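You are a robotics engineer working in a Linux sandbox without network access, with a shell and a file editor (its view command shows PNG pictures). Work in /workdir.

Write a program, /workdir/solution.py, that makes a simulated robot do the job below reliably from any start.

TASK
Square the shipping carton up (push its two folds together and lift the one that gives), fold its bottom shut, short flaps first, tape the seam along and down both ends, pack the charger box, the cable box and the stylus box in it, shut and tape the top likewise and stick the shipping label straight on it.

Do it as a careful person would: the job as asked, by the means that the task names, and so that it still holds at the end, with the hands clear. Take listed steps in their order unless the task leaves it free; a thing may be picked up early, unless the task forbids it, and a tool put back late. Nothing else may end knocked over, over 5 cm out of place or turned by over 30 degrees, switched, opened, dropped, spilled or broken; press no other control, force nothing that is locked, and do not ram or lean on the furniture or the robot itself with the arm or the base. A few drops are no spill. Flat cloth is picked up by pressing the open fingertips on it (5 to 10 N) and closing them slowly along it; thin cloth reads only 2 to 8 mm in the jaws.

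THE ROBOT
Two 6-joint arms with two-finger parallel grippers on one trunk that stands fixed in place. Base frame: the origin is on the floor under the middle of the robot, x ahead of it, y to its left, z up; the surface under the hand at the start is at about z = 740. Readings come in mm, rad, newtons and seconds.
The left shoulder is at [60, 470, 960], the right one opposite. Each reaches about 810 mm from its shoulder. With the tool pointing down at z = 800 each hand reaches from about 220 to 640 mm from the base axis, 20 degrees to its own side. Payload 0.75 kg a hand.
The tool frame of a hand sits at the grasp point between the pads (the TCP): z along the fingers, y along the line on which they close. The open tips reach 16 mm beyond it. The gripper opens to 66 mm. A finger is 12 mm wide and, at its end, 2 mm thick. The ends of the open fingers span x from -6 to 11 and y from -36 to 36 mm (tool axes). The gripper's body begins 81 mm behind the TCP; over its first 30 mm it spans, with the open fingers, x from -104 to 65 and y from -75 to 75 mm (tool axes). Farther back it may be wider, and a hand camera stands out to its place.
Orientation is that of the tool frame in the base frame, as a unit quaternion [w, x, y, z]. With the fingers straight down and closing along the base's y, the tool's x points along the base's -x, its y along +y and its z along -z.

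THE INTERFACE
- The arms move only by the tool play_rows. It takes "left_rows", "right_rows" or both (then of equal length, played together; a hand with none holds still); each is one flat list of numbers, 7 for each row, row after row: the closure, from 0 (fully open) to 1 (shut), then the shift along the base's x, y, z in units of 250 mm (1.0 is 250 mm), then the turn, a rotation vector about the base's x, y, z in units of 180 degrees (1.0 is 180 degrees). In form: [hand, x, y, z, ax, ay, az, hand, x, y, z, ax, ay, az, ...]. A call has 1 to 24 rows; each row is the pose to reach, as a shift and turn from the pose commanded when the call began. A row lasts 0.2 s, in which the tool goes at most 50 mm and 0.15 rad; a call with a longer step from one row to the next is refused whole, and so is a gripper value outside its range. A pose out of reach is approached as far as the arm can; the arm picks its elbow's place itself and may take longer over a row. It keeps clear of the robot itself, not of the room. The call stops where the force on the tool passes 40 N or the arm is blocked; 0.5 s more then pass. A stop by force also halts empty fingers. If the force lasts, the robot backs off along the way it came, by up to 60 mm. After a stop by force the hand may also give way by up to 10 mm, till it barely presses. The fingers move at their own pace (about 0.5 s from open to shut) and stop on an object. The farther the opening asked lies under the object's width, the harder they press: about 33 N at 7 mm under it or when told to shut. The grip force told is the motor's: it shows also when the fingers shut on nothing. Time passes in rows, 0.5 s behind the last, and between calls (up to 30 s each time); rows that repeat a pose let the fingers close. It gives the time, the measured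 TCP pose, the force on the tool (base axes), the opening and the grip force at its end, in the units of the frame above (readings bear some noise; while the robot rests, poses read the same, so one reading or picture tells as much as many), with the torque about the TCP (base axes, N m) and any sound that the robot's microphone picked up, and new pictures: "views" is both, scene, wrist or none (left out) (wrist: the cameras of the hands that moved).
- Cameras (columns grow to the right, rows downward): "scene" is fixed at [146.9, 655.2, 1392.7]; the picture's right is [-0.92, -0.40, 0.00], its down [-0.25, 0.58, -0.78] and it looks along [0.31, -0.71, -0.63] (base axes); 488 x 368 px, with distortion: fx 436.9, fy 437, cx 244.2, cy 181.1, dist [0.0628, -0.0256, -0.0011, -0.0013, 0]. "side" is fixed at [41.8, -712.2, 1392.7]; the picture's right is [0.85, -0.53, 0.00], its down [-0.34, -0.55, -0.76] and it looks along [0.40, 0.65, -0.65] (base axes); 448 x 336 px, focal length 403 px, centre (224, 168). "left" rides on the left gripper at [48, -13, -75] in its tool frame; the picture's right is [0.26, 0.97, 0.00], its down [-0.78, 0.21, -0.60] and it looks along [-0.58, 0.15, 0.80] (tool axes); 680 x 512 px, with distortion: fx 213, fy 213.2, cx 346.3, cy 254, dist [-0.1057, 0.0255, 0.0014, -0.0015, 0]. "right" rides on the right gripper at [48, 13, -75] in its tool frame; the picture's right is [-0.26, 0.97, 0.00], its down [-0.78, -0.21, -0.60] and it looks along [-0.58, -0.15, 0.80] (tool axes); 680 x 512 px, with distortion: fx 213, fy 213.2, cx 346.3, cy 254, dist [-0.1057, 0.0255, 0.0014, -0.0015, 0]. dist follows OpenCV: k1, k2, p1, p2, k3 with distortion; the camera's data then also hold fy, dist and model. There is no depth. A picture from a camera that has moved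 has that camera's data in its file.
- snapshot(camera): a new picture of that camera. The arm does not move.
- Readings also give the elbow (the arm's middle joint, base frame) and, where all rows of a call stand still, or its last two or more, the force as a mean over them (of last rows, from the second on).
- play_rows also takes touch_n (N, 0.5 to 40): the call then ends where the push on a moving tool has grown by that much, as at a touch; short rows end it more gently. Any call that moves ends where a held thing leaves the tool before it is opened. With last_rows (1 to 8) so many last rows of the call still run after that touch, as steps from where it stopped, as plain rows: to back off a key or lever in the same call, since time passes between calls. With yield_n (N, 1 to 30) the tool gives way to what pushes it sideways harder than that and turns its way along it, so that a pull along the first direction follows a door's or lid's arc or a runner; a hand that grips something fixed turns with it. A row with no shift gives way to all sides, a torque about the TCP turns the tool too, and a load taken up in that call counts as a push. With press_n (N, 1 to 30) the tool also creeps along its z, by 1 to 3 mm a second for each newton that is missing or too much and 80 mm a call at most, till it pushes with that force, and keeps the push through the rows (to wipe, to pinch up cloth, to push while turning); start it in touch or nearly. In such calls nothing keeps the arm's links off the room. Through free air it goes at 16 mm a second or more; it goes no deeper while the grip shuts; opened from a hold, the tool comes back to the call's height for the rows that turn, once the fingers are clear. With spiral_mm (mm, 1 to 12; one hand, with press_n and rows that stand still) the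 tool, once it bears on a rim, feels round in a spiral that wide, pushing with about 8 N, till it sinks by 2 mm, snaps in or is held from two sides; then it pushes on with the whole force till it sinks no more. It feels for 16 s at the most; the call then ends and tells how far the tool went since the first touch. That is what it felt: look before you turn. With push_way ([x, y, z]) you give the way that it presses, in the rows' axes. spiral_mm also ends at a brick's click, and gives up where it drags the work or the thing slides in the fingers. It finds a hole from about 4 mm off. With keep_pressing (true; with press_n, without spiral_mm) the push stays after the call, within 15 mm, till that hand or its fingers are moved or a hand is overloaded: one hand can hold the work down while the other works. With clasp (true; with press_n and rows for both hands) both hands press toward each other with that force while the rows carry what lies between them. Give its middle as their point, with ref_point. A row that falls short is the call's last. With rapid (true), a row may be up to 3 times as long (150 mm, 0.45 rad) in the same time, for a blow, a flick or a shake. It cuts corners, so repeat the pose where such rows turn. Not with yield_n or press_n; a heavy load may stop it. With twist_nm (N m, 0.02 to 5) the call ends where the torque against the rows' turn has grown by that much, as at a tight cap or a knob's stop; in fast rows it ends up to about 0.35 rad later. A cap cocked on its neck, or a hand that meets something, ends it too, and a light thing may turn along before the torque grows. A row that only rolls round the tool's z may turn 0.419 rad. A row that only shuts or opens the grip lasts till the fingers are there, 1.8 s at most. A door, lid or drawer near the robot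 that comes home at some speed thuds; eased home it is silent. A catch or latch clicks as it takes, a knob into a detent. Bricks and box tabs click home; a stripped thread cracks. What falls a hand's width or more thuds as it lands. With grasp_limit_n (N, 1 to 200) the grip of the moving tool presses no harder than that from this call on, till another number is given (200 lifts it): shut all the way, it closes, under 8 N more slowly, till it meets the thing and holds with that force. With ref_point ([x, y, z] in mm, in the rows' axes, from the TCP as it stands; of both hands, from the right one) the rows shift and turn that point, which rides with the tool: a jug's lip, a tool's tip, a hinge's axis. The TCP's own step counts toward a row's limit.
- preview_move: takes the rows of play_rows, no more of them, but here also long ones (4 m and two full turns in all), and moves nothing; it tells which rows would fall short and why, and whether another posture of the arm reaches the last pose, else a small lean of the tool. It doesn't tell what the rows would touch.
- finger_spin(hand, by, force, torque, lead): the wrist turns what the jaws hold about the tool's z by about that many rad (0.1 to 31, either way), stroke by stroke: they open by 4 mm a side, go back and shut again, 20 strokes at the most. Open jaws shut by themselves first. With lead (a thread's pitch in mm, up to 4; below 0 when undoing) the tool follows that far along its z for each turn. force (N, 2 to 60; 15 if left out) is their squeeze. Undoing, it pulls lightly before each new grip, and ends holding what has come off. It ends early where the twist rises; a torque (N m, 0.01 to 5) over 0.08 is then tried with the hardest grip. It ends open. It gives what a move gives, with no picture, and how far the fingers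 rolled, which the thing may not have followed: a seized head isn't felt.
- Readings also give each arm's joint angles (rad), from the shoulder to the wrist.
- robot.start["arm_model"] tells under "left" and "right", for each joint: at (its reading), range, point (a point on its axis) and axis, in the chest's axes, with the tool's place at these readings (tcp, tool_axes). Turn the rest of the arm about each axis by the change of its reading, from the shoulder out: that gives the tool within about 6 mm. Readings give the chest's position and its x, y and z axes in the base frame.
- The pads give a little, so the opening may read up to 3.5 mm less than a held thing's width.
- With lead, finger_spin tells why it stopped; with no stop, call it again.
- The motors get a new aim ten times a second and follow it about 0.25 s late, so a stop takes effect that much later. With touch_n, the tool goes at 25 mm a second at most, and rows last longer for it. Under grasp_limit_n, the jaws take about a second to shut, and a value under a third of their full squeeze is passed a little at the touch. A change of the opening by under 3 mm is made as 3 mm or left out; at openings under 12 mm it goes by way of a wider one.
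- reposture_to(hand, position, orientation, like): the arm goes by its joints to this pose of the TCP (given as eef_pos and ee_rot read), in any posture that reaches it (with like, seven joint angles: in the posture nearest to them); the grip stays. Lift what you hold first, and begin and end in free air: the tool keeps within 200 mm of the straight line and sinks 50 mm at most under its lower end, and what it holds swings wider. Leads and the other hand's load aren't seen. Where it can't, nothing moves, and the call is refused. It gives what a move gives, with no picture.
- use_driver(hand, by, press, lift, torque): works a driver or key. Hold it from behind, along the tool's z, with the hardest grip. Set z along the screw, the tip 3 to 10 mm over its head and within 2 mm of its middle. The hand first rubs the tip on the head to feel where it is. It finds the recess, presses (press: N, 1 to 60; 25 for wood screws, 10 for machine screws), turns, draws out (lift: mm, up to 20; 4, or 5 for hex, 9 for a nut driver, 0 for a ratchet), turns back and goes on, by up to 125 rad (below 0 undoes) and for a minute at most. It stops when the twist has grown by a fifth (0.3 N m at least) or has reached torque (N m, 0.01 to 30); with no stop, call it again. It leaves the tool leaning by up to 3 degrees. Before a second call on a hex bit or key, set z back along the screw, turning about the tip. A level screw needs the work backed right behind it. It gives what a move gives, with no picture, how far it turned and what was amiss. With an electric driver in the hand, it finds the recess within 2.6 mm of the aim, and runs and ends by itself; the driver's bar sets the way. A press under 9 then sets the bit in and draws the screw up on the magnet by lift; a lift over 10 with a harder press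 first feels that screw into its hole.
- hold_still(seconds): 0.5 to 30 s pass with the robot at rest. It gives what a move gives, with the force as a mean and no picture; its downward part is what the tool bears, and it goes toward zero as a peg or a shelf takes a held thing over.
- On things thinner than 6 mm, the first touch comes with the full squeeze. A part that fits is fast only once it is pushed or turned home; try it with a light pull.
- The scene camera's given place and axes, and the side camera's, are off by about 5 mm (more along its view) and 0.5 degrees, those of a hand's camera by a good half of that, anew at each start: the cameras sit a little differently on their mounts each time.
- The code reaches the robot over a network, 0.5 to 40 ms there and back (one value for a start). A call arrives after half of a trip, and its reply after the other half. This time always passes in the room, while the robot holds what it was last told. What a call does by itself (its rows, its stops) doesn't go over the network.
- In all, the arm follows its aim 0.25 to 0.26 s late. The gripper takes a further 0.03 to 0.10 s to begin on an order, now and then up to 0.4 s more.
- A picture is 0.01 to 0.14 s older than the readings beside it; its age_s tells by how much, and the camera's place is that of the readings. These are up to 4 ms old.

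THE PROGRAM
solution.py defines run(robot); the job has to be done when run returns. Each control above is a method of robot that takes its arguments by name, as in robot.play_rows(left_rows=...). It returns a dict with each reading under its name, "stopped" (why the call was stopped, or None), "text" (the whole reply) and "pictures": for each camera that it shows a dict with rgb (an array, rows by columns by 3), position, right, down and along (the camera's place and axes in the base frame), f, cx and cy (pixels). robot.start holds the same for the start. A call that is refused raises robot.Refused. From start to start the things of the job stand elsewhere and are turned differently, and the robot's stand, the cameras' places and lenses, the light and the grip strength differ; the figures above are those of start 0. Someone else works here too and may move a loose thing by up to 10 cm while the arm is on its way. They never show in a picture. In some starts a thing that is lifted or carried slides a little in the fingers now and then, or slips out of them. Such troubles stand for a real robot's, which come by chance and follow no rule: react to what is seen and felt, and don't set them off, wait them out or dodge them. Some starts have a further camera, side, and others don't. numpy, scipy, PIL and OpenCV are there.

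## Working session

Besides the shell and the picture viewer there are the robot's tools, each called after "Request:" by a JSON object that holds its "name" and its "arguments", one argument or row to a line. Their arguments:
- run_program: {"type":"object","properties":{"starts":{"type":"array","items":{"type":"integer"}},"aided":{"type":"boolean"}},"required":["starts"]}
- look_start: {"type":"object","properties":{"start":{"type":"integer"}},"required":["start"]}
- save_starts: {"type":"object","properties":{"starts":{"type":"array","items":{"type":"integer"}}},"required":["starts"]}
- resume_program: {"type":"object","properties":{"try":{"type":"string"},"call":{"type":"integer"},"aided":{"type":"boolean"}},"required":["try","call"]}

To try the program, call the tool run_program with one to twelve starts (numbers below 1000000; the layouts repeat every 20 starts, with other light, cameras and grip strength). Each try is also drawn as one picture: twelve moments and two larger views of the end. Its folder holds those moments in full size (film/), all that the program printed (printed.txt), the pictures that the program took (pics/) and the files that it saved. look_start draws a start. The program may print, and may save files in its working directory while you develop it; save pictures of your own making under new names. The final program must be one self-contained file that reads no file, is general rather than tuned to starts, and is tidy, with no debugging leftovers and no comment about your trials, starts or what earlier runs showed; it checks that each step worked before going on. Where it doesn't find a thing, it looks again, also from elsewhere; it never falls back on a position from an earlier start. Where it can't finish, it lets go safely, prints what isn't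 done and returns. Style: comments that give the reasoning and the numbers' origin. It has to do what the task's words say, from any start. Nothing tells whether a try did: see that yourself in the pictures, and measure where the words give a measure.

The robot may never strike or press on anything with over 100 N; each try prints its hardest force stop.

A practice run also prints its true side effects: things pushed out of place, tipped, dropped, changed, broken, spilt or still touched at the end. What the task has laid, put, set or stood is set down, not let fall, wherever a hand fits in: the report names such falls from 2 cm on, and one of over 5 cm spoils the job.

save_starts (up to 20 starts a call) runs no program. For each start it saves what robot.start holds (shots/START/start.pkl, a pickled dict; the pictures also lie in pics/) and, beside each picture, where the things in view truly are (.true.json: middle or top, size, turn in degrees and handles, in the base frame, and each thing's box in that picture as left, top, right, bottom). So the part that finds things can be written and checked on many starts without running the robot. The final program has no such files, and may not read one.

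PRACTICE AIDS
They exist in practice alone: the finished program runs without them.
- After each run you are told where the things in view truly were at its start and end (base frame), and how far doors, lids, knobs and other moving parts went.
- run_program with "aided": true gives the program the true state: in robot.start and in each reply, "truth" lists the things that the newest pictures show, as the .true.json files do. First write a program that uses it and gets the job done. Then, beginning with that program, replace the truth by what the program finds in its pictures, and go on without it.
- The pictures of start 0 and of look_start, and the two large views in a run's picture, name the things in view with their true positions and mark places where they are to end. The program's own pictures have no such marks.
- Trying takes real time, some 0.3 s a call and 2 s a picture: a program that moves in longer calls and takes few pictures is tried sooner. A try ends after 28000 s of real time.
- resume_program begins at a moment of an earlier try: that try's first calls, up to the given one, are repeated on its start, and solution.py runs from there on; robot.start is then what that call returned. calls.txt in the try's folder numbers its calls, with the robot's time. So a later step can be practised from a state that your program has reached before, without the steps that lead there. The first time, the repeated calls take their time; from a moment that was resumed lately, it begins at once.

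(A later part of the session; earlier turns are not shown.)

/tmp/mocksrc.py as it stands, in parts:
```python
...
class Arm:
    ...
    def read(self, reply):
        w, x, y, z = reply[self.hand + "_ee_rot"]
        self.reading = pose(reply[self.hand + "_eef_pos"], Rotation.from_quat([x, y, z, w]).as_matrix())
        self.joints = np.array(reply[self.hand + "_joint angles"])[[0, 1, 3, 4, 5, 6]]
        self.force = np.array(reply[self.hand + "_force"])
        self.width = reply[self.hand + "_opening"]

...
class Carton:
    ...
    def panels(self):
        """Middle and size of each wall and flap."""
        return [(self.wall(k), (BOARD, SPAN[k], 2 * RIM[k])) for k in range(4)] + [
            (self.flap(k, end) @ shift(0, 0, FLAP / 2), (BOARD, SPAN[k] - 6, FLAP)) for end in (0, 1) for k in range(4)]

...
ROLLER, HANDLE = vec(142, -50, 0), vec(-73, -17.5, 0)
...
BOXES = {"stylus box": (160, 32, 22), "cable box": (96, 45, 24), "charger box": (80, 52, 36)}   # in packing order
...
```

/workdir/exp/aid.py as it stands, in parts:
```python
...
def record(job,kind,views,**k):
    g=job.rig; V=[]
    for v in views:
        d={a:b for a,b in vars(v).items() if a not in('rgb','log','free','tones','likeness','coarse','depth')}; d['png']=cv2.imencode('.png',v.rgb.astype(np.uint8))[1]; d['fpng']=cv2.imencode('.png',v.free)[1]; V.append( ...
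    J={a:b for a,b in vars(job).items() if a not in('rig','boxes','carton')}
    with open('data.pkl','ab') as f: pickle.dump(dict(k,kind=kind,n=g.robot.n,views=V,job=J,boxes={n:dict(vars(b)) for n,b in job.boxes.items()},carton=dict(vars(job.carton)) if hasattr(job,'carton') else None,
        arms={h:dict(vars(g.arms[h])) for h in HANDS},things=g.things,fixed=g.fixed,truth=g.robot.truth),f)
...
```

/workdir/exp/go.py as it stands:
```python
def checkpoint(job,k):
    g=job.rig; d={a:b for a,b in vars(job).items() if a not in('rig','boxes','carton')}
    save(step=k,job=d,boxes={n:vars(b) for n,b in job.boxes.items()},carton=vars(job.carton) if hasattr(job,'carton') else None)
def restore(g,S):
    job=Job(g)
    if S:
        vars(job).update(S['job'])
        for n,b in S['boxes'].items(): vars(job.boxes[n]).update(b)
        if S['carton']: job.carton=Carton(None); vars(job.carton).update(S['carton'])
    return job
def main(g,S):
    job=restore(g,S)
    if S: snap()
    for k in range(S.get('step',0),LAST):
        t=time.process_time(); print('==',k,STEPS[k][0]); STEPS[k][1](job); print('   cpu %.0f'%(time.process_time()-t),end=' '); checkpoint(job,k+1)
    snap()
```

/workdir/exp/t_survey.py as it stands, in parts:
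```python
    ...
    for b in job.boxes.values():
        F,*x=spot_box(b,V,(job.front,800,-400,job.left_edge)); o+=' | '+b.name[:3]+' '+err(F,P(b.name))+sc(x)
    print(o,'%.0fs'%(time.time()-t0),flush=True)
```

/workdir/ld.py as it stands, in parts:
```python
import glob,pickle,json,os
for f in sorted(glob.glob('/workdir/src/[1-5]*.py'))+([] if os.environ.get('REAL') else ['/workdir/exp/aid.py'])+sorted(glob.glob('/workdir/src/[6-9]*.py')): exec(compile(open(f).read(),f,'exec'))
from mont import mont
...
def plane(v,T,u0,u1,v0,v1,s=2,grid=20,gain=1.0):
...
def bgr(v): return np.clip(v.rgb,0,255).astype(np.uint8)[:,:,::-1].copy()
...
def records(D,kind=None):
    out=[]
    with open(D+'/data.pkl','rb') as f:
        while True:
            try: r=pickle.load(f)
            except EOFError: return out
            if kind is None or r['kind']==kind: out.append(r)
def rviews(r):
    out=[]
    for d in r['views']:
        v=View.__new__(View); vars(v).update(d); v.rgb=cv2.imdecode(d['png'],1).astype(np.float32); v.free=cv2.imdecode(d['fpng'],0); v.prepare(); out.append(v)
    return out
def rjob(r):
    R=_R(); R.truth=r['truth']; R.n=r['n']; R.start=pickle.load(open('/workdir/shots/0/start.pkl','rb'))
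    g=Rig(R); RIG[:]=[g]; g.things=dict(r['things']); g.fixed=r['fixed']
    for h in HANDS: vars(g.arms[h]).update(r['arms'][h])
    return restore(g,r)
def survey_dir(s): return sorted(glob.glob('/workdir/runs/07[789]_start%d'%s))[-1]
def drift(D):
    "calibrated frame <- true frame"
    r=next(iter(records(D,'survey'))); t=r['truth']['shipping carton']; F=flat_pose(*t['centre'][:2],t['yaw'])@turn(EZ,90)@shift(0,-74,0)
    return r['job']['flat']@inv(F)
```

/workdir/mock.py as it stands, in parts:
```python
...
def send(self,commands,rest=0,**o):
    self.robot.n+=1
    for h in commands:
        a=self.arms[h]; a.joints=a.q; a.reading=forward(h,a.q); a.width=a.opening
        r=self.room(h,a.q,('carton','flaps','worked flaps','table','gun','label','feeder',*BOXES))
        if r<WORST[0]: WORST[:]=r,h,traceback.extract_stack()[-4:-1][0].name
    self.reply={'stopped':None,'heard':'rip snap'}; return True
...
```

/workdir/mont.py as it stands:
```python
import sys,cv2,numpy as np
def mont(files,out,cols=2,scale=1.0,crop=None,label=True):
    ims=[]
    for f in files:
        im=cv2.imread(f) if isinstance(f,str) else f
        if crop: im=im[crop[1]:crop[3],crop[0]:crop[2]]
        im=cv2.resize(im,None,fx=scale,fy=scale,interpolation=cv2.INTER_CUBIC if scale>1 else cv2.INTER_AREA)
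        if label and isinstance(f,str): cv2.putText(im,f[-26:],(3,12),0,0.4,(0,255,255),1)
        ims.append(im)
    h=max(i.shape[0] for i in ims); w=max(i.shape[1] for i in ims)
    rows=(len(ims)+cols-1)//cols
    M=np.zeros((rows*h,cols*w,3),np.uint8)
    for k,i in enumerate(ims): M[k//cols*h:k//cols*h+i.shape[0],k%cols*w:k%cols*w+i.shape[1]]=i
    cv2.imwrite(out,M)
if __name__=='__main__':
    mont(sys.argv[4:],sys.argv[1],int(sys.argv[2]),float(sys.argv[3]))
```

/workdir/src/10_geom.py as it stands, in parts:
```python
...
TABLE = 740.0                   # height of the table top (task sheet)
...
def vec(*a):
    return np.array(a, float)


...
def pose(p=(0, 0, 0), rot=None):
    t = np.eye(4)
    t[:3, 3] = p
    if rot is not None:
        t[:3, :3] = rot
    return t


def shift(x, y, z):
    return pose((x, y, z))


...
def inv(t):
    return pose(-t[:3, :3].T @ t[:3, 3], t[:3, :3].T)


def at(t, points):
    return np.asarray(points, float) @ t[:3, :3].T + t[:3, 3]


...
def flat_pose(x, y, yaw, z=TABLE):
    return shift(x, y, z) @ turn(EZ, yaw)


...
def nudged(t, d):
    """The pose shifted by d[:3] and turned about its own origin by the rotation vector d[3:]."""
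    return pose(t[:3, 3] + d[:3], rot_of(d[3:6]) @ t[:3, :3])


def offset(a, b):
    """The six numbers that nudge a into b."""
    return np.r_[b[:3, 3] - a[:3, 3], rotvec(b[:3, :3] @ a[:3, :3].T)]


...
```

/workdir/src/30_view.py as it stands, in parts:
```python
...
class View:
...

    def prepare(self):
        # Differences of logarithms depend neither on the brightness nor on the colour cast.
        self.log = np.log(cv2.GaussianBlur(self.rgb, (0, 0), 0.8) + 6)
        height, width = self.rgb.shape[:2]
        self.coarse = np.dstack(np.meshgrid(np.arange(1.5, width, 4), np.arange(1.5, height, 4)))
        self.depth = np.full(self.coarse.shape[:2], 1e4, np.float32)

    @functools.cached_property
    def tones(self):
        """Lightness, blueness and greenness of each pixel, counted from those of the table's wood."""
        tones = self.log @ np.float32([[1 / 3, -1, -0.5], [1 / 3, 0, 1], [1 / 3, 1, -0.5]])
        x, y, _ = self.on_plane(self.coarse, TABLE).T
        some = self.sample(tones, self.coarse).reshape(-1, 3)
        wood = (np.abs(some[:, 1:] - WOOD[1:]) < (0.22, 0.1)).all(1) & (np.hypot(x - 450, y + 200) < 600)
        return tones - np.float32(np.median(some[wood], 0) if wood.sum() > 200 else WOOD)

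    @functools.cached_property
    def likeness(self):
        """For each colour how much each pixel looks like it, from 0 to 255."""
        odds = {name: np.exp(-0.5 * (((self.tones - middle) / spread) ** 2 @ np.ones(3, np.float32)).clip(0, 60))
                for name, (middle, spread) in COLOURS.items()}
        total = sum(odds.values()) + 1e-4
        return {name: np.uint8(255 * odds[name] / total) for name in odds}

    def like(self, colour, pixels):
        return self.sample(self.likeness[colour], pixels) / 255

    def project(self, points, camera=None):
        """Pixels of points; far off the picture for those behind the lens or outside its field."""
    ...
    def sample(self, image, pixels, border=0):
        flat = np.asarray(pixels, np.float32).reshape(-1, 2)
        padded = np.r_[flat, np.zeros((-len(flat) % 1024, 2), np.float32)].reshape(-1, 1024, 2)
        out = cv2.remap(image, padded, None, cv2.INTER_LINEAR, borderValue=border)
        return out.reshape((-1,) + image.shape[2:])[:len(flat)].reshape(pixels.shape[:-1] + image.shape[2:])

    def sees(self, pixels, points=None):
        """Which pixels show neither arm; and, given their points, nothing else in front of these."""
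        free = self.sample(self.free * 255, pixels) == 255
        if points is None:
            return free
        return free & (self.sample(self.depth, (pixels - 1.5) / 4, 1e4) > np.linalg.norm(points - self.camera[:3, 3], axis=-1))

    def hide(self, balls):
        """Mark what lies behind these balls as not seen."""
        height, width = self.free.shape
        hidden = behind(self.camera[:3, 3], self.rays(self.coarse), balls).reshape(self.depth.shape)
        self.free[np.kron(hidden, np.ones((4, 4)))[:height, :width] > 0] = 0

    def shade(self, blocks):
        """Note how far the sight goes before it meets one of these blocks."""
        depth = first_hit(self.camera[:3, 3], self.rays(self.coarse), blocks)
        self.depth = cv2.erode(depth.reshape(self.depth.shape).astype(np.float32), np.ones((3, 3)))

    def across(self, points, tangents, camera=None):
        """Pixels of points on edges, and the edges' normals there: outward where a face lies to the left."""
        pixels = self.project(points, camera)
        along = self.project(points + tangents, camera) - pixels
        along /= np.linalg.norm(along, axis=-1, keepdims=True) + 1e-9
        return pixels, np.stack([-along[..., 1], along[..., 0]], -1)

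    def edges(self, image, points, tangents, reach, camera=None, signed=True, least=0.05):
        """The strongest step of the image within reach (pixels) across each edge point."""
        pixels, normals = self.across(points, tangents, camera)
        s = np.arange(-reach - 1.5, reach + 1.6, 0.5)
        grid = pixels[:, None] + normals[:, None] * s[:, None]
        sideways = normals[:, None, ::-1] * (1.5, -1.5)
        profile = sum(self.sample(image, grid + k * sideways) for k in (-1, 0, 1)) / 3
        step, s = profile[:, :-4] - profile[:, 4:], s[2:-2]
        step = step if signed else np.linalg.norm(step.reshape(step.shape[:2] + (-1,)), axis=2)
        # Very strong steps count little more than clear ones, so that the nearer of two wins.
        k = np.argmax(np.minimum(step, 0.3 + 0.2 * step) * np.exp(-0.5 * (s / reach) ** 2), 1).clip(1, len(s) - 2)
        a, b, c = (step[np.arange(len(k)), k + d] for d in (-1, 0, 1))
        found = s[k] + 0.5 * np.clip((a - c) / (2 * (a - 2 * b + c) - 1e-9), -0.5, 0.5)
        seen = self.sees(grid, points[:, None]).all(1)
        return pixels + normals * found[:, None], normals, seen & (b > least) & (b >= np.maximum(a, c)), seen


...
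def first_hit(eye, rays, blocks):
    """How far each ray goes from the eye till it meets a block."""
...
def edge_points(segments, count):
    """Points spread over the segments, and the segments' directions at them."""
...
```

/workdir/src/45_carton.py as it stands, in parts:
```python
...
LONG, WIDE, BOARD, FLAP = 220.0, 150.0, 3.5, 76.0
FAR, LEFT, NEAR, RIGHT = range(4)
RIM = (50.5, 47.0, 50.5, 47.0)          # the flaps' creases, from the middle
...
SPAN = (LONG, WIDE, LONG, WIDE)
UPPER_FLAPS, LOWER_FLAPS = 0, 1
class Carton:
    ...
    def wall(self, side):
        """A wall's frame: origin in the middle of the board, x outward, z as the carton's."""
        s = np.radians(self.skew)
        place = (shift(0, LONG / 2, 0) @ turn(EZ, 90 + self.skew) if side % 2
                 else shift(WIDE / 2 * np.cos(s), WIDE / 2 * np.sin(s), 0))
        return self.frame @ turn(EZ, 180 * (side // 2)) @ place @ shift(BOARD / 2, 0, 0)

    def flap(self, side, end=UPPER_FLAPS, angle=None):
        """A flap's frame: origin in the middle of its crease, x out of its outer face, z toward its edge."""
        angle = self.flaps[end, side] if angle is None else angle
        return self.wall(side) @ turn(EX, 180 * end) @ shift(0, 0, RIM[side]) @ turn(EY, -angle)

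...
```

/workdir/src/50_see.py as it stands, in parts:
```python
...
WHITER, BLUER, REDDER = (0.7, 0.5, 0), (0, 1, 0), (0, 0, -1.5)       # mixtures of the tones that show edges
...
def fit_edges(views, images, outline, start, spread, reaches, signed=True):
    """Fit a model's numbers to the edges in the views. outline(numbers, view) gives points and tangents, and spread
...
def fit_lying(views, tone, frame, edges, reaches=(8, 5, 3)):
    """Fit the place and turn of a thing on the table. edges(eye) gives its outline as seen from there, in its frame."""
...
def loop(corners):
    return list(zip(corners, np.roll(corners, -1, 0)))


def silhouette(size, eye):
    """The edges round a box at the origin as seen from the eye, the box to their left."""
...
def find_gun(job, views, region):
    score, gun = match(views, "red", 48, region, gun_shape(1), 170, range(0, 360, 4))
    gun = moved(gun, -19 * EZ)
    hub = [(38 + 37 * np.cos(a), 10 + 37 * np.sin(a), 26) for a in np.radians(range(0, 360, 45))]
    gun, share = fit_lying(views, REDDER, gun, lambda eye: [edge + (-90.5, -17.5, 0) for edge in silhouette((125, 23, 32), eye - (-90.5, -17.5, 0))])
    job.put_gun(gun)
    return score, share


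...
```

```bash
cd /workdir; cat >> ld.py <<'E'
def overlay(v,segs,img=None,size=300,colour=(0,255,0),pad=12,n=12):
    "crop round the segments, with dots on them"
    P=edge_points(segs,n)[0]; px=v.project(P); ok=px[:,0]>-500
    if ok.sum()<3: return np.zeros((size,size,3),np.uint8)
    px=px[ok]; H,W=v.rgb.shape[:2]; lo=np.maximum(px.min(0),0); hi=np.minimum(px.max(0),(W,H)); c=(lo+hi)/2; r=max((hi-lo).max()/2+pad,10); k=size/2/r
    im=cv2.warpAffine(bgr(v) if img is None else img,np.array([[k,0,size/2-k*c[0]],[0,k,size/2-k*c[1]]]),(size,size),flags=cv2.INTER_LINEAR)
    for p in (px-c)*k+size/2: cv2.circle(im,(int(round(p[0])),int(round(p[1]))),1,colour,-1)
    return im
def tile(ims,cols,f='v/a.png'):
    ims=list(ims)+[np.zeros_like(ims[0])]*(-len(ims)%cols); cv2.imwrite(f,np.vstack([np.hstack(ims[i:i+cols]) for i in range(0,len(ims),cols)]))
E
cat > /tmp/a.py <<'E'
import sys,time; sys.path.insert(0,'/workdir')
from ld import *
D=survey_dir(2); r=records(D)[0]; V=rviews(r); T=r['truth']; K=drift(D); job=rjob(r); ims=[]
P=lambda n: K@flat_pose(*T[n]['centre'][:2],T[n]['yaw'],T[n]['centre'][2])
for n in('cable box','stylus box'):
    F=P(n); print(T[n]['size'])
    W=sorted([v for v in V if v.sees(v.project(F[None,:3,3]))[0]],key=lambda v:np.linalg.norm(v.camera[:3,3]-F[:3,3]))
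    for v in W[:6:2]:
        S=[at(F,e) for e in silhouette(BOXES[n],at(inv(F),v.camera[:3,3]))]
        ims.append(overlay(v,S,size=220)); ims.append(overlay(v,S,np.dstack([np.uint8(np.clip(60+120*v.tones[...,1],0,255))]*3),size=220))
F=P('red tape gun')@shift(0,2,0)
W=sorted([v for v in V if v.sees(v.project(F[None,:3,3]))[0]],key=lambda v:np.linalg.norm(v.camera[:3,3]-F[:3,3]))
for v in W[:6]:
    S=[at(F,e+(-90.5,-17.5,0)) for e in silhouette((125,23,32),at(inv(F),v.camera[:3,3])-(-90.5,-17.5,0))]+[at(F,e) for R,z in((37,26),(53.5,24)) for e in loop([(38+R*np.cos(a),10+R*np.sin(a),z) for a in np.radians(range(0,360,30))])]
    ims.append(overlay(v,S,size=220,n=3))
tile(ims,6)
E
python3 /tmp/a.py
```

```text
[96.0, 45.0, 24.0]
[160.0, 32.0, 22.0]
```

View /workdir/v/a.png

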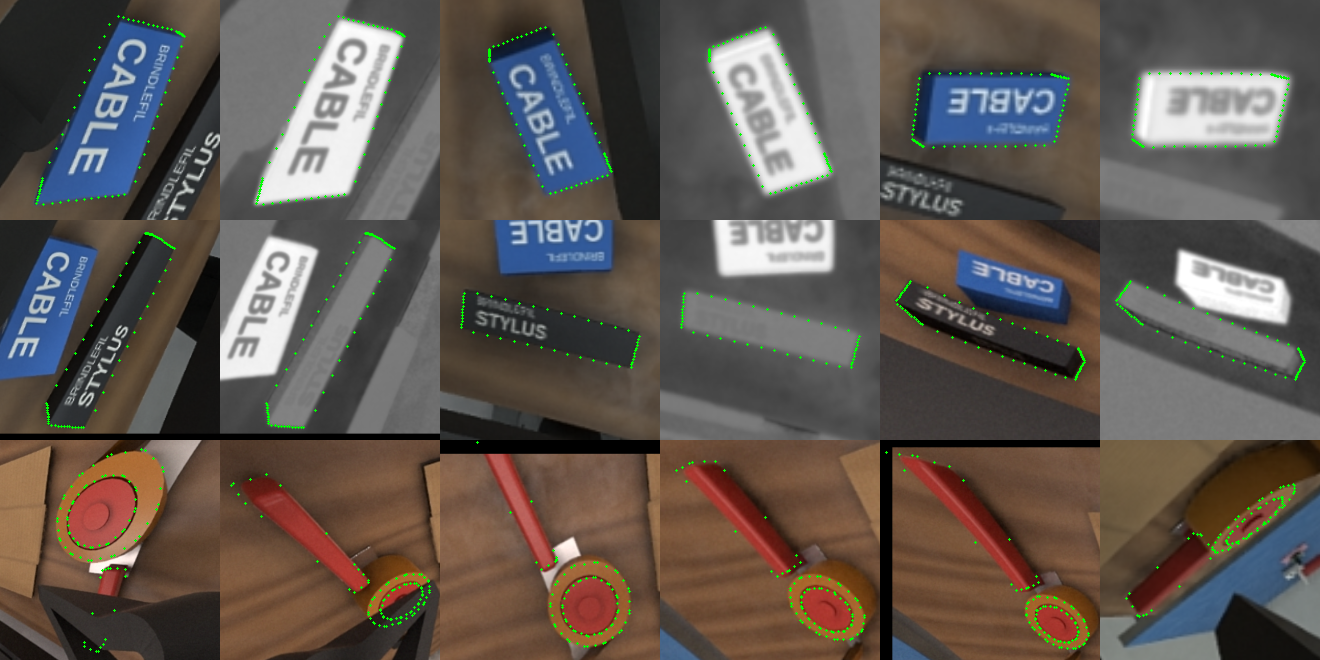

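```bash
cd /workdir; python3 - <<'E'
p='/workdir/src/30_view.py'; s=open(p).read()
a=s.index('        # Very strong steps count'); b=s.index('        a, b, c = (step')
s=s[:a]+'''        peaks = (step[:, 1:-1] >= step[:, :-2]) & (step[:, 1:-1] > step[:, 2:])
        # Very strong steps count little more than clear ones, so that the nearer of two wins.
        k = 1 + np.argmax((np.minimum(step, 0.3 + 0.2 * step) * np.exp(-0.5 * (s / reach) ** 2))[:, 1:-1] * peaks, 1)
'''+s[b:]
open(p,'w').write(s)
p='/workdir/src/50_see.py'; s=open(p).read()
s=s.replace('''    gun, share = fit_lying(views, REDDER, gun, lambda eye: [edge + (-90.5, -17.5, 0) for edge in silhouette((125, 23, 32), eye - (-90.5, -17.5, 0))])''','''    gun, share = fit_lying(views, REDDER, gun, lambda eye: [edge + (-90.5, -17.5, 0) for edge in silhouette((125, 21, 28), eye - (-90.5, -17.5, 0))] + loop(hub))''')
s=s.replace("range(0, 360, 45))]","range(0, 360, 20))]")
open(p,'w').write(s)
E
sed -i 's/(job.front,800,-400,job.left_edge))/(job.front,800,-400,job.left_edge-15))/' exp/t_survey.py
export OMP_NUM_THREADS=1; python3 exp/t_survey.py 0 1 2 3 4 5 6 7 8 9 > /tmp/m1.txt 2>&1 & python3 exp/t_survey.py 10 11 12 14 15 16 17 18 19 > /tmp/m2.txt 2>&1; wait; cat /tmp/m1.txt /tmp/m2.txt | sed 's/front.*| label/label/;s/ 0\.[0-9]* -\?0\.[0-9]*) | gun/) | gun/'
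```

```text
 0 label -1.7  1.2 -0.4(0.80 0.66) | gun  1.3  0.2  0.1(0.65 0.72) | sty -1.4 -0.7 -0.9(0.42 0.43) | cab -2.1  0.3 -0.9(0.39 0.78) | cha  1.1  1.2  0.7(0.57 0.76) 8s
 1 label -3.1  0.9  0.4(0.80 0.78) | gun  2.4  0.5  1.1(0.59 0.62) | sty -1.9 -3.3  1.1(0.60 0.45) | cab -2.2  1.9  0.9(0.46 0.71) | cha -0.7 -1.1 -0.1(0.59 0.84) 9s
 2 label  0.8  0.4 -0.0(0.79 0.73) | gun -2.4 -0.1  0.1(0.67 0.74) | sty  0.1  2.5  0.8(0.37 0.46) | cab  0.8 -1.6 -1.3(0.36 0.73) | cha -0.2 -0.4  0.4(0.52 0.81) 7s
 3 label -1.3 -0.9 -1.6(0.82 0.75) | gun -2.7  0.2  1.3(0.63 0.76) | sty -2.6  1.2 -1.2(0.58 0.42) | cab  1.0 -1.7 -0.5(0.39 0.80) | cha -0.6  0.8 -0.4(0.54 0.87) 7s
 4 label -0.2  0.1  0.1(0.83 0.80) | gun -1.4 -0.6  0.0(0.68 0.83) | sty -1.6 -1.0 -1.2(0.43 0.47) | cab -0.2 -0.2 -1.5(0.27 0.81) | cha -0.3 -0.7  0.5(0.56 0.81) 8s
 5 label -2.6  1.1 -0.1(0.76 0.55) | gun  0.9 -0.5  0.7(0.66 0.64) | sty  0.6 -1.2  0.5(0.43 0.41) | cab -1.5  0.4 -0.3(0.39 0.58) | cha  0.7  0.1  0.6(0.55 0.58) 7s
 6 label  1.7 -0.5 -0.3(0.82 0.76) | gun -0.0 -1.0  1.6(0.57 0.62) | sty -1.3 -0.0  1.8(0.56 0.43) | cab  2.8 -0.8  1.5(0.38 0.51) | cha -0.5 -0.0  0.1(0.54 0.72) 6s
 7 label -0.0  0.3  0.6(0.79 0.55) | gun -0.8  0.7  0.5(0.60 0.62) | sty  1.0  0.4  0.3(0.43 0.47) | cab -0.9  0.6 -0.6(0.35 0.68) | cha -0.5 -0.3  0.0(0.55 0.70) 7s
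 8 label -1.6  2.1 -0.1(0.82 0.71) | gun  0.7 -0.9  1.1(0.66 0.73) | sty -2.3  2.4 -0.3(0.45 0.42) | cab -2.7 -1.5 -0.1(0.28 0.69) | cha -1.0 -1.3  0.8(0.50 0.70) 9s
 9 label  1.3 -1.1  0.0(0.84 0.70) | gun -4.1  0.6  0.0(0.57 0.74) | sty -2.7 -4.3 -0.6(0.46 0.42) | cab -1.3  1.0 -0.8(0.39 0.78) | cha -0.5  1.4 -0.4(0.52 0.80) 8s
10 label -5.5 -0.5  1.0(0.78 0.54) | gun  1.8  1.7  0.9(0.62 0.54) | sty  4.0  1.1  1.2(0.56 0.39) | cab -2.1  0.7 -0.1(0.21 0.66) | cha -0.1  3.9  0.8(0.54 0.70) 8s
11 label -1.9  1.1  0.1(0.83 0.87) | gun  3.0  0.4  2.0(0.64 0.70) | sty  1.0 -0.1 -0.2(0.51 0.54) | cab  3.8 -0.5  0.2(0.34 0.82) | cha  0.8  0.4  0.5(0.47 0.86) 9s
12 label -0.8  0.6  0.5(0.79 0.68) | gun  1.8 -0.1  0.7(0.67 0.82) | sty -0.5 -0.6 -0.2(0.43 0.50) | cab  1.1  0.7 -1.8(0.41 0.78) | cha -0.4 -0.9  1.3(0.53 0.85) 7s
14 label -0.6 -0.2 -0.0(0.80 0.75) | gun -0.5 -0.8  1.1(0.65 0.71) | sty -1.5 -2.5 -0.1(0.50 0.43) | cab -0.1 -0.7 -1.5(0.36 0.68) | cha -0.1  0.2 -0.7(0.50 0.70) 8s
15 label -1.6 -0.6  0.1(0.83 0.79) | gun  0.1 -1.9  1.1(0.65 0.75) | sty  0.3 -2.2  1.9(0.44 0.52) | cab  0.0 -1.3 -0.0(0.40 0.68) | cha -1.6 -0.6 -0.1(0.47 0.80) 8s
16 label -1.9  0.6  0.2(0.81 0.81) | gun  0.5  0.7  0.9(0.64 0.78) | sty  1.4  0.4  0.6(0.55 0.47) | cab  1.0 -2.2  0.9(0.49 0.81) | cha -1.5 -0.4 -0.3(0.55 0.87) 7s
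17 label -0.9 -0.3 -0.1(0.85 0.82) | gun -1.6 -0.7  1.2(0.62 0.76) | sty -2.1 -1.4  0.1(0.53 0.45) | cab -2.3  0.7 -2.6(0.47 0.65) | cha  0.1  0.6 -0.0(0.54 0.82) 6s
18 label -2.0  0.3  0.1(0.84 0.90) | gun -1.1 -0.2  0.8(0.63 0.72) | sty -1.7 -0.8 -0.3(0.49 0.54) | cab  1.0  0.3 -1.0(0.41 0.83) | cha -1.1 -0.7  0.8(0.50 0.84) 7s
19 label -0.7  0.2  0.4(0.79 0.57) | gun -1.5  0.9  0.2(0.59 0.65) | sty -2.3 -1.9  0.9(0.47 0.51) | cab -2.7  2.5 -0.3(0.34 0.67) | cha  0.9 -1.5  0.1(0.58 0.82) 8s
```

```bash
cd /workdir
cat > /tmp/a.py <<'E'
import sys,time; sys.path.insert(0,'/workdir')
from ld import *
D='runs/077_start0'; R=records(D); print([(r['kind'],r['n']) for r in R]); K=drift(D); ims=[]
C=[r for r in R if r['kind']=='carton']
for r in [C[i] for i in (0,1,3,5,6,-1)]:
    c=Carton(None); vars(c).update(r['true']); c.frame=K@c.frame
    P=np.array([at(F,(0,u*s[1]/2,w*s[2]/2)) for F,s in c.panels() for u,w in((1,1),(1,-1),(-1,-1),(-1,1))])
    for v in rviews(r): ims.append(overlay(v,np.stack([P,P+.01],1),size=260,n=1,pad=5))
tile(ims[:4]+ims[12:16]+ims[4:8]+ims[16:20]+ims[8:12]+ims[20:24],8) if 0 else tile(ims,4)
im=cv2.imread('v/a.png'); cv2.imwrite('v/a.png',cv2.resize(np.hstack([im[:780],im[780:]]),None,fx=.85,fy=.85,interpolation=cv2.INTER_AREA))
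E
python3 /tmp/a.py
```

```text
[('survey', 76), ('box', 79), ('box', 82), ('held box', 86), ('box', 94), ('box', 97), ('held box', 101), ('flat', 112), ('carton', 161), ('carton', 179), ('carton', 196), ('carton', 213), ('carton', 229), ('carton', 244), ('carton', 259), ('gun', 263), ('hold', 276), ('carton', 281), ('hold', 290), ('hold', 295), ('hold', 301), ('hold', 309), ('hold', 314), ('carton', 325), ('hold', 332), ('hold', 337), ('carton', 349), ('hold', 355), ('hold', 363), ('hold', 368), ('hold', 373), ('hold', 378), ('carton', 398), ('carton', 406)]
```

View /workdir/v/a.png

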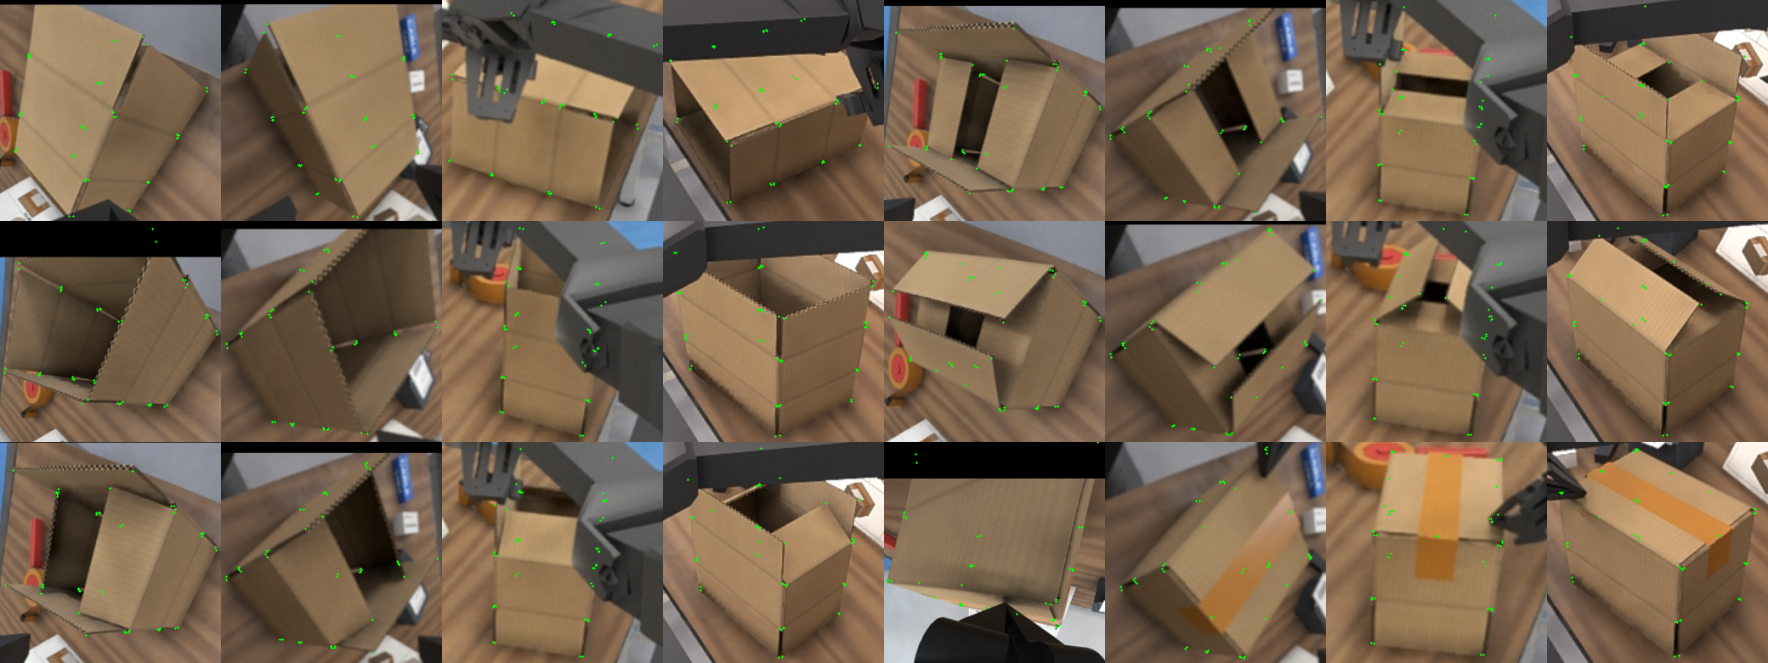

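```bash
cd /workdir; python3 - <<'E'
p='/workdir/src/45_carton.py'; s=open(p).read()
s+='''
    def changed(self, x=0, y=0, yaw=0, skew=0, *flaps):
        """A copy that is shifted on the table, turned about its middle, sheared, and has its upper flaps folded on."""
        other = Carton(nudged(self.frame, vec(x, y, 0, 0, 0, np.radians(yaw))), self.skew + skew)
        if abs(self.frame[2, 0]) > 0.7:
            other.frame[2, 3] = TABLE + BOARD + WIDE / 2 * np.cos(np.radians(other.skew))
        other.flaps = self.flaps.copy()
        other.flaps[UPPER_FLAPS, :len(flaps)] += flaps
        return other

    def flap_edges(self, side, end=UPPER_FLAPS, angle=None):
        """A flap's three free edges; the long one in two halves."""
        half = SPAN[side] / 2 - 3
        corners = at(self.flap(side, end, angle), [(0, -half, 0), (0, -half, FLAP), (0, 0, FLAP), (0, half, FLAP), (0, half, 0)])
        return list(zip(corners, corners[1:]))

    def edges(self):
        """The walls' corners and creases, and the flaps' edges."""
        edges = []
        for side in range(4):
            half, rim = SPAN[side] / 2 + BOARD / 2, RIM[side]
            corners = at(self.wall(side), [(0, -half, rim), (0, half, rim), (0, half, -rim), (0, -half, -rim)])
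            edges += list(zip(corners, corners[1:])) + self.flap_edges(side) + self.flap_edges(side, LOWER_FLAPS)
        return edges
'''
open(p,'w').write(s)
p='/workdir/src/30_view.py'; s=open(p).read()
s=s.replace('''    def like(self''','''    @functools.cached_property
    def grain(self):
        """How clearly an edge runs through each pixel, and which way: cosine and sine of twice its normal's angle."""
        gx, gy = (cv2.Sobel(self.tones[..., :2], cv2.CV_32F, *d) / 8 for d in ((1, 0), (0, 1)))
        strength = (gx * gx + gy * gy).sum(2) + 0.025 ** 2
        return cv2.GaussianBlur(np.dstack([(gx * gx - gy * gy).sum(2) / strength, 2 * (gx * gy).sum(2) / strength]), (0, 0), 1.5)

    def support(self, points, tangents):
        """How much the picture speaks for an edge at each point, or against it; 0 where it is not seen."""
        pixels, normals = self.across(points, tangents)
        (c, s), (x, y) = np.moveaxis(self.sample(self.grain, pixels), -1, 0), np.moveaxis(normals, -1, 0)
        return (c * (x * x - y * y) + s * 2 * x * y - 0.25) * self.sees(pixels, points)

    def like(self''')
open(p,'w').write(s)
p='/workdir/exp/aid.py'; s=open(p).read()
s=s.replace("'tones','likeness',","'tones','likeness','grain',")
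open(p,'w').write(s)
E
cat > src/55_see_carton.py <<'E'


# ------------------------------------------------------ seeing the carton
# Card differs little from the wood, so the carton is found by its edges alone.

def exposed(view, points, blocks):
    """Which points on the carton's edges its own panels do not hide."""
    sight = points - view.camera[:3, 3]
    return first_hit(view.camera[:3, 3], sight, blocks) > np.linalg.norm(sight, axis=1) - 6


def search_place(views, carton, reach, turns, step):
    """The carton shifted and turned to where its edges find most support: (support, carton)."""
    spots = np.dstack(np.meshgrid(*[np.arange(-reach, reach + 1, step)] * 2, 0)[:3]).reshape(-1, 1, 3)
    best = (-np.inf, None)
    for yaw in turns:
        turned = carton.changed(yaw=yaw)
        points, tangents = edge_points(turned.edges(), 4)
        scores = 0
        for view in views:
            shown = exposed(view, points, turned.blocks())
            scores = scores + view.support(spots + points[shown], tangents[shown]).sum(1)
        best = max(best, (scores.max(), turned.changed(*spots[scores.argmax(), 0, :2])), key=lambda b: b[0])
    return best


def search_flaps(views, carton):
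    """Set each upper flap to the angle with most support; one that no camera sees stays as it is thought to be."""
    angles = np.arange(-80, 150, 2.5)
    for side in (FAR, NEAR, LEFT, RIGHT):
        points, tangents = edge_points([edge for a in angles for edge in carton.flap_edges(side, angle=a)], 6)
        # The other flaps' angles are in doubt too, so only the long ones count as hiding the short ones.
        blocks = carton.blocks()[:4] + (carton.blocks()[4:8:2] if side % 2 else [])
        scores = sum(view.support(points, tangents) * exposed(view, points, blocks) for view in views)
        scores = scores.reshape(len(angles), -1).sum(1) - np.minimum(np.abs(angles - carton.flaps[UPPER_FLAPS, side]) / 10, 3)
        carton.flaps[UPPER_FLAPS, side] = angles[scores.argmax()]


def fit_carton(views, carton, reaches):
    @functools.cache
    def model(d):
        changed = carton.changed(*d)
        return edge_points(changed.edges(), 7), changed.blocks()

    def outline(d, view):
        (points, tangents), blocks = model(tuple(d))
        return points, tangents, exposed(view, points, blocks)

    d, share = fit_edges(views, [view.tones for view in views], outline, np.zeros(8), (8, 8, 5, 6, 8, 8, 8, 8), reaches, False)
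    return carton.changed(*d), share


def measure_carton(views, guesses, wide):
    """The carton as the views show it, from one of the guesses at it; and the share of its edges that were found."""
    reach, turns = (120, range(-44, 45, 4)) if wide else (36, range(-12, 13, 3))
    carton = max((search_place(views, guess, reach, turns, 6) for guess in guesses), key=lambda b: b[0])[1]
    for reaches in ((6, 4), (4, 3)):
        search_flaps(views, carton)
        carton, share = fit_carton(views, carton, reaches)
    return carton, share
E
cat > exp/t_carton.py <<'E'
import sys,time; sys.path.insert(0,'/workdir')
from ld import *
for D in sys.argv[1:]:
    R=records(D); K=drift(D)
    for r in R:
        if r['kind']!='carton': continue
        t0=time.time(); job=rjob(r); V=rviews(r); shade(job,V,'carton','flaps','worked flaps'); t=Carton(None); vars(t).update(r['true']); t.frame=K@t.frame
        c,share=measure_carton(V,[job.carton.changed(skew=k) for k in (0,-8)],False); e=offset(t.frame,c.frame)
        print(r['n'],'prior',offset(t.frame,job.carton.frame)[:2].round(),'err',e[:3].round(1),'yaw %.1f skew %.1f'%(np.degrees(e[5]),c.skew-t.skew),'flaps',t.flaps[0].round(),(c.flaps[0]-t.flaps[0]).round(),'share %.2f %.1fs'%(share,time.time()-t0))
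E
python3 exp/t_carton.py runs/077_start0
```

```text
161 prior [-4. 16.] err [-0.9  0.8 -0.2] yaw 0.2 skew 0.2 flaps [ 0.  0.  0. -0.] [-2. -0. -2.  1.] share 0.78 0.9s
179 prior [19.  3.] err [-1.   1.7  0.2] yaw 0.3 skew -0.9 flaps [-1.  0.  0. -0.] [ 1. -0. -0.  1.] share 0.79 0.9s
196 prior [-4.  4.] err [-1.5  1.1 -0. ] yaw 0.5 skew -1.0 flaps [-1.  0.  0. -0.] [1. 0. 1. 2.] share 0.77 0.9s
213 prior [-5.  1.] err [-1.2  0.9 -0.1] yaw 0.7 skew -0.9 flaps [-1. 52. -0. 55.] [ 1.  1. -0.  0.] share 0.81 0.9s
229 prior [ -5. -10.] err [-1.4  1.6 -0. ] yaw 0.6 skew -0.9 flaps [-1. 90. -0. 55.] [ 1. -3. -0.  1.] share 0.81 0.9s
244 prior [-5. 11.] err [-1.5  1.7 -0. ] yaw 0.5 skew -0.6 flaps [-1. 89. -0. 94.] [ 2. -3. -0. -1.] share 0.82 0.9s
259 prior [ 5. 10.] err [-1.3  1.3  0. ] yaw 0.6 skew -0.5 flaps [51. 89. 52. 91.] [-0. -2. -2. -1.] share 0.79 0.9s
281 prior [-5.  4.] err [-1.8  0.3  0. ] yaw 0.2 skew -0.0 flaps [51. 89. 52. 91.] [-1. 53. -1. -0.] share 0.77 0.8s
325 prior [-4.  1.] err [-2.1  0.1  0.1] yaw 0.2 skew -0.3 flaps [90. 92. 90. 92.] [  -4.   25.   -3. -125.] share 0.71 0.8s
349 prior [-5.  4.] err [-1.2  1.5  0.1] yaw 0.2 skew 0.1 flaps [90. 92. 90. 91.] [-3. 28. -4. -9.] share 0.68 0.8s
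398 prior [-14.  -7.] err [-1.4  1.3 -0.2] yaw 0.4 skew -0.8 flaps [90. 92. 90. 91.] [ 49. -40.  53.  54.] share 0.61 0.8s
406 prior [-5.  4.] err [-1.3  1.3 -0.1] yaw 0.5 skew -0.3 flaps [90. 92. 90. 91.] [-4. 28. -3. 54.] share 0.66 0.8s
```

```bash
cd /workdir; python3 - <<'E'
p='/workdir/src/55_see_carton.py'; s=open(p).read()
s=s.replace('''    angles = np.arange(-80, 150, 2.5)
    for side in (FAR, NEAR, LEFT, RIGHT):
''','''    for side in (FAR, NEAR, LEFT, RIGHT):
        if side % 2 and carton.flaps[UPPER_FLAPS, [FAR, NEAR]].min() > 35:
            break
        angles = np.arange(-80, 111 if side % 2 else 91, 2.5)
''')
open(p,'w').write(s)
p='/workdir/src/45_carton.py'; s=open(p).read()
s=s.replace("[(0, -half, 0), (0, -half, FLAP), (0, 0, FLAP), (0, half, FLAP), (0, half, 0)]","[(1, -half, 0), (1, -half, FLAP), (1, 0, FLAP), (1, half, FLAP), (1, half, 0)]")
open(p,'w').write(s)
E
python3 exp/t_carton.py runs/077_start0 | cut -d' ' -f1,8- | tail -8
cat > /tmp/a.py <<'E'
import sys,time; sys.path.insert(0,'/workdir')
from ld import *
D='runs/077_start0'; R=records(D,'hold'); K=drift(D); ims=[]
for r in [R[i] for i in (0,1,4)]:
    F=K@r['true']
    for v in rviews(r):
        S=[at(F,e+(-90.5,-17.5,0)) for e in silhouette((125,21,28),at(inv(F),v.camera[:3,3])-(-90.5,-17.5,0))]+[at(F,e) for R,z,c in((37,26,(38,10)),(53.5,24,(38,10)),(53.5,-24,(38,10)),(12,25,(142,-50)),(12,-25,(142,-50))) for e in loop([(c[0]+R*np.cos(a),c[1]+R*np.sin(a),z) for a in np.radians(range(0,360,30))])]
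        ims.append(overlay(v,S,size=380,n=2))
tile(ims,4)
E
python3 /tmp/a.py
```

```text
229  1.4 -0. ] yaw 0.6 skew -0.7 flaps [-1. 90. -0. 55.] [ 2. -2.  0.  1.] share 0.79 0.9s
244 1.3 -0. ] yaw 0.4 skew -0.2 flaps [-1. 89. -0. 94.] [ 2. -2.  2. -1.] share 0.84 0.9s
259  1.1  0. ] yaw 0.6 skew -0.3 flaps [51. 89. 52. 91.] [ 1. -1. -1.  0.] share 0.77 0.8s
281 -0.2  0. ] yaw 0.2 skew -0.2 flaps [51. 89. 52. 91.] [-0. -2. -1.  1.] share 0.81 0.8s
325  -0.2  0.1] yaw 0.3 skew -0.0 flaps [90. 92. 90. 92.] [-3. -3. -3.  3.] share 0.76 0.8s
349  1.6  0.1] yaw 0.2 skew 0.3 flaps [90. 92. 90. 91.] [-2.  0. -2.  1.] share 0.72 0.7s
398  1.5 -0.2] yaw 0.4 skew -0.6 flaps [90. 92. 90. 91.] [  -5.  -40. -101.   -2.] share 0.61 0.8s
406  1.4 -0.1] yaw 0.4 skew -0.2 flaps [90. 92. 90. 91.] [-3.  0. -0. -1.] share 0.65 0.8s
```

View /workdir/v/a.png

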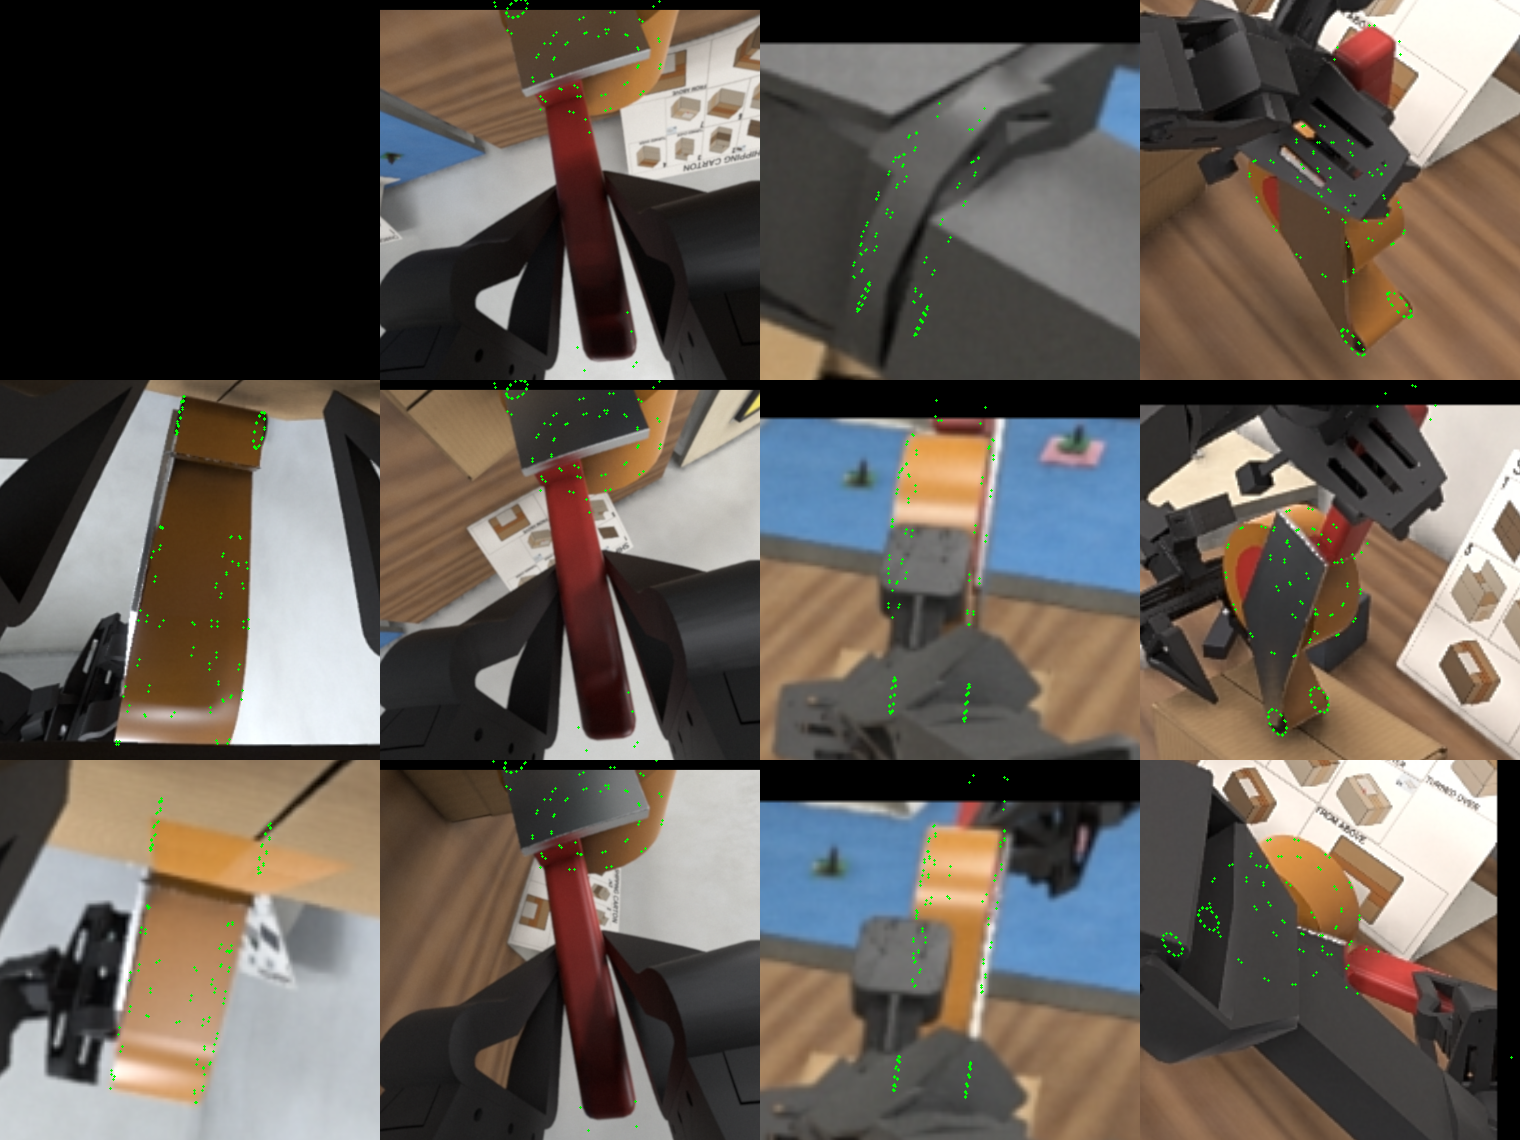

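```bash
cd /workdir; cat > /tmp/a.py <<'E'
import sys,time; sys.path.insert(0,'/workdir')
from ld import *
D='runs/077_start0'; R=records(D,'hold'); K=drift(D); ims=[]
g=records(D,'gun')[0]; t=g['truth']['red tape gun']; print(t)
G=K@flat_pose(*t['centre'][:2],t['yaw'],t['centre'][2])@shift(0,2,0); v=rviews(g)[0]
def pl(v,F,z): return plane(v,F@shift(0,0,z),-170,170,-80,80,s=2.2,gain=1.3)
r=R[1]; V=rviews(r); F=K@r['true']
ims=[pl(v,G,-26),pl(v,G,14),pl(V[1],F,-29),pl(V[1],F,-14),pl(V[3],F,-29),pl(rviews(R[0])[3],K@R[0]['true'],-29)]
tile(ims,2)
for r in R: print((inv(rjob(r).rig.arms['right'].tool)@K@r['true']@pose(HANDLE))[:3,3],end='')
E
python3 /tmp/a.py
```

```text
{'name': 'red tape gun', 'centre': [549.0, -545.0, 769.0], 'size': [307.0, 125.0, 58.0], 'yaw': 20.0, 'tilt': 0, 'foot_top_z': [740.0, 798.0], 'handles': [[467.0, -593.0, 769.0]], 'n': 263}
[ 8.5 -1.3 12. ][ 8.4 -0.8 11.9][ 8.3 -0.7 12. ][ 8.4 -0.8 12.1][ 9.3 -0.1 11.8][ 9.4  0.3 10.8][ 7.  -1.6 13.2][ 6.9 -1.3 13.1][ 9.6 -1.5 12.6][14.6 -0.3 16.2][14.2  0.3 15.5][14.5 -0.3 15.7][14.5 -0.3 15.6]
```

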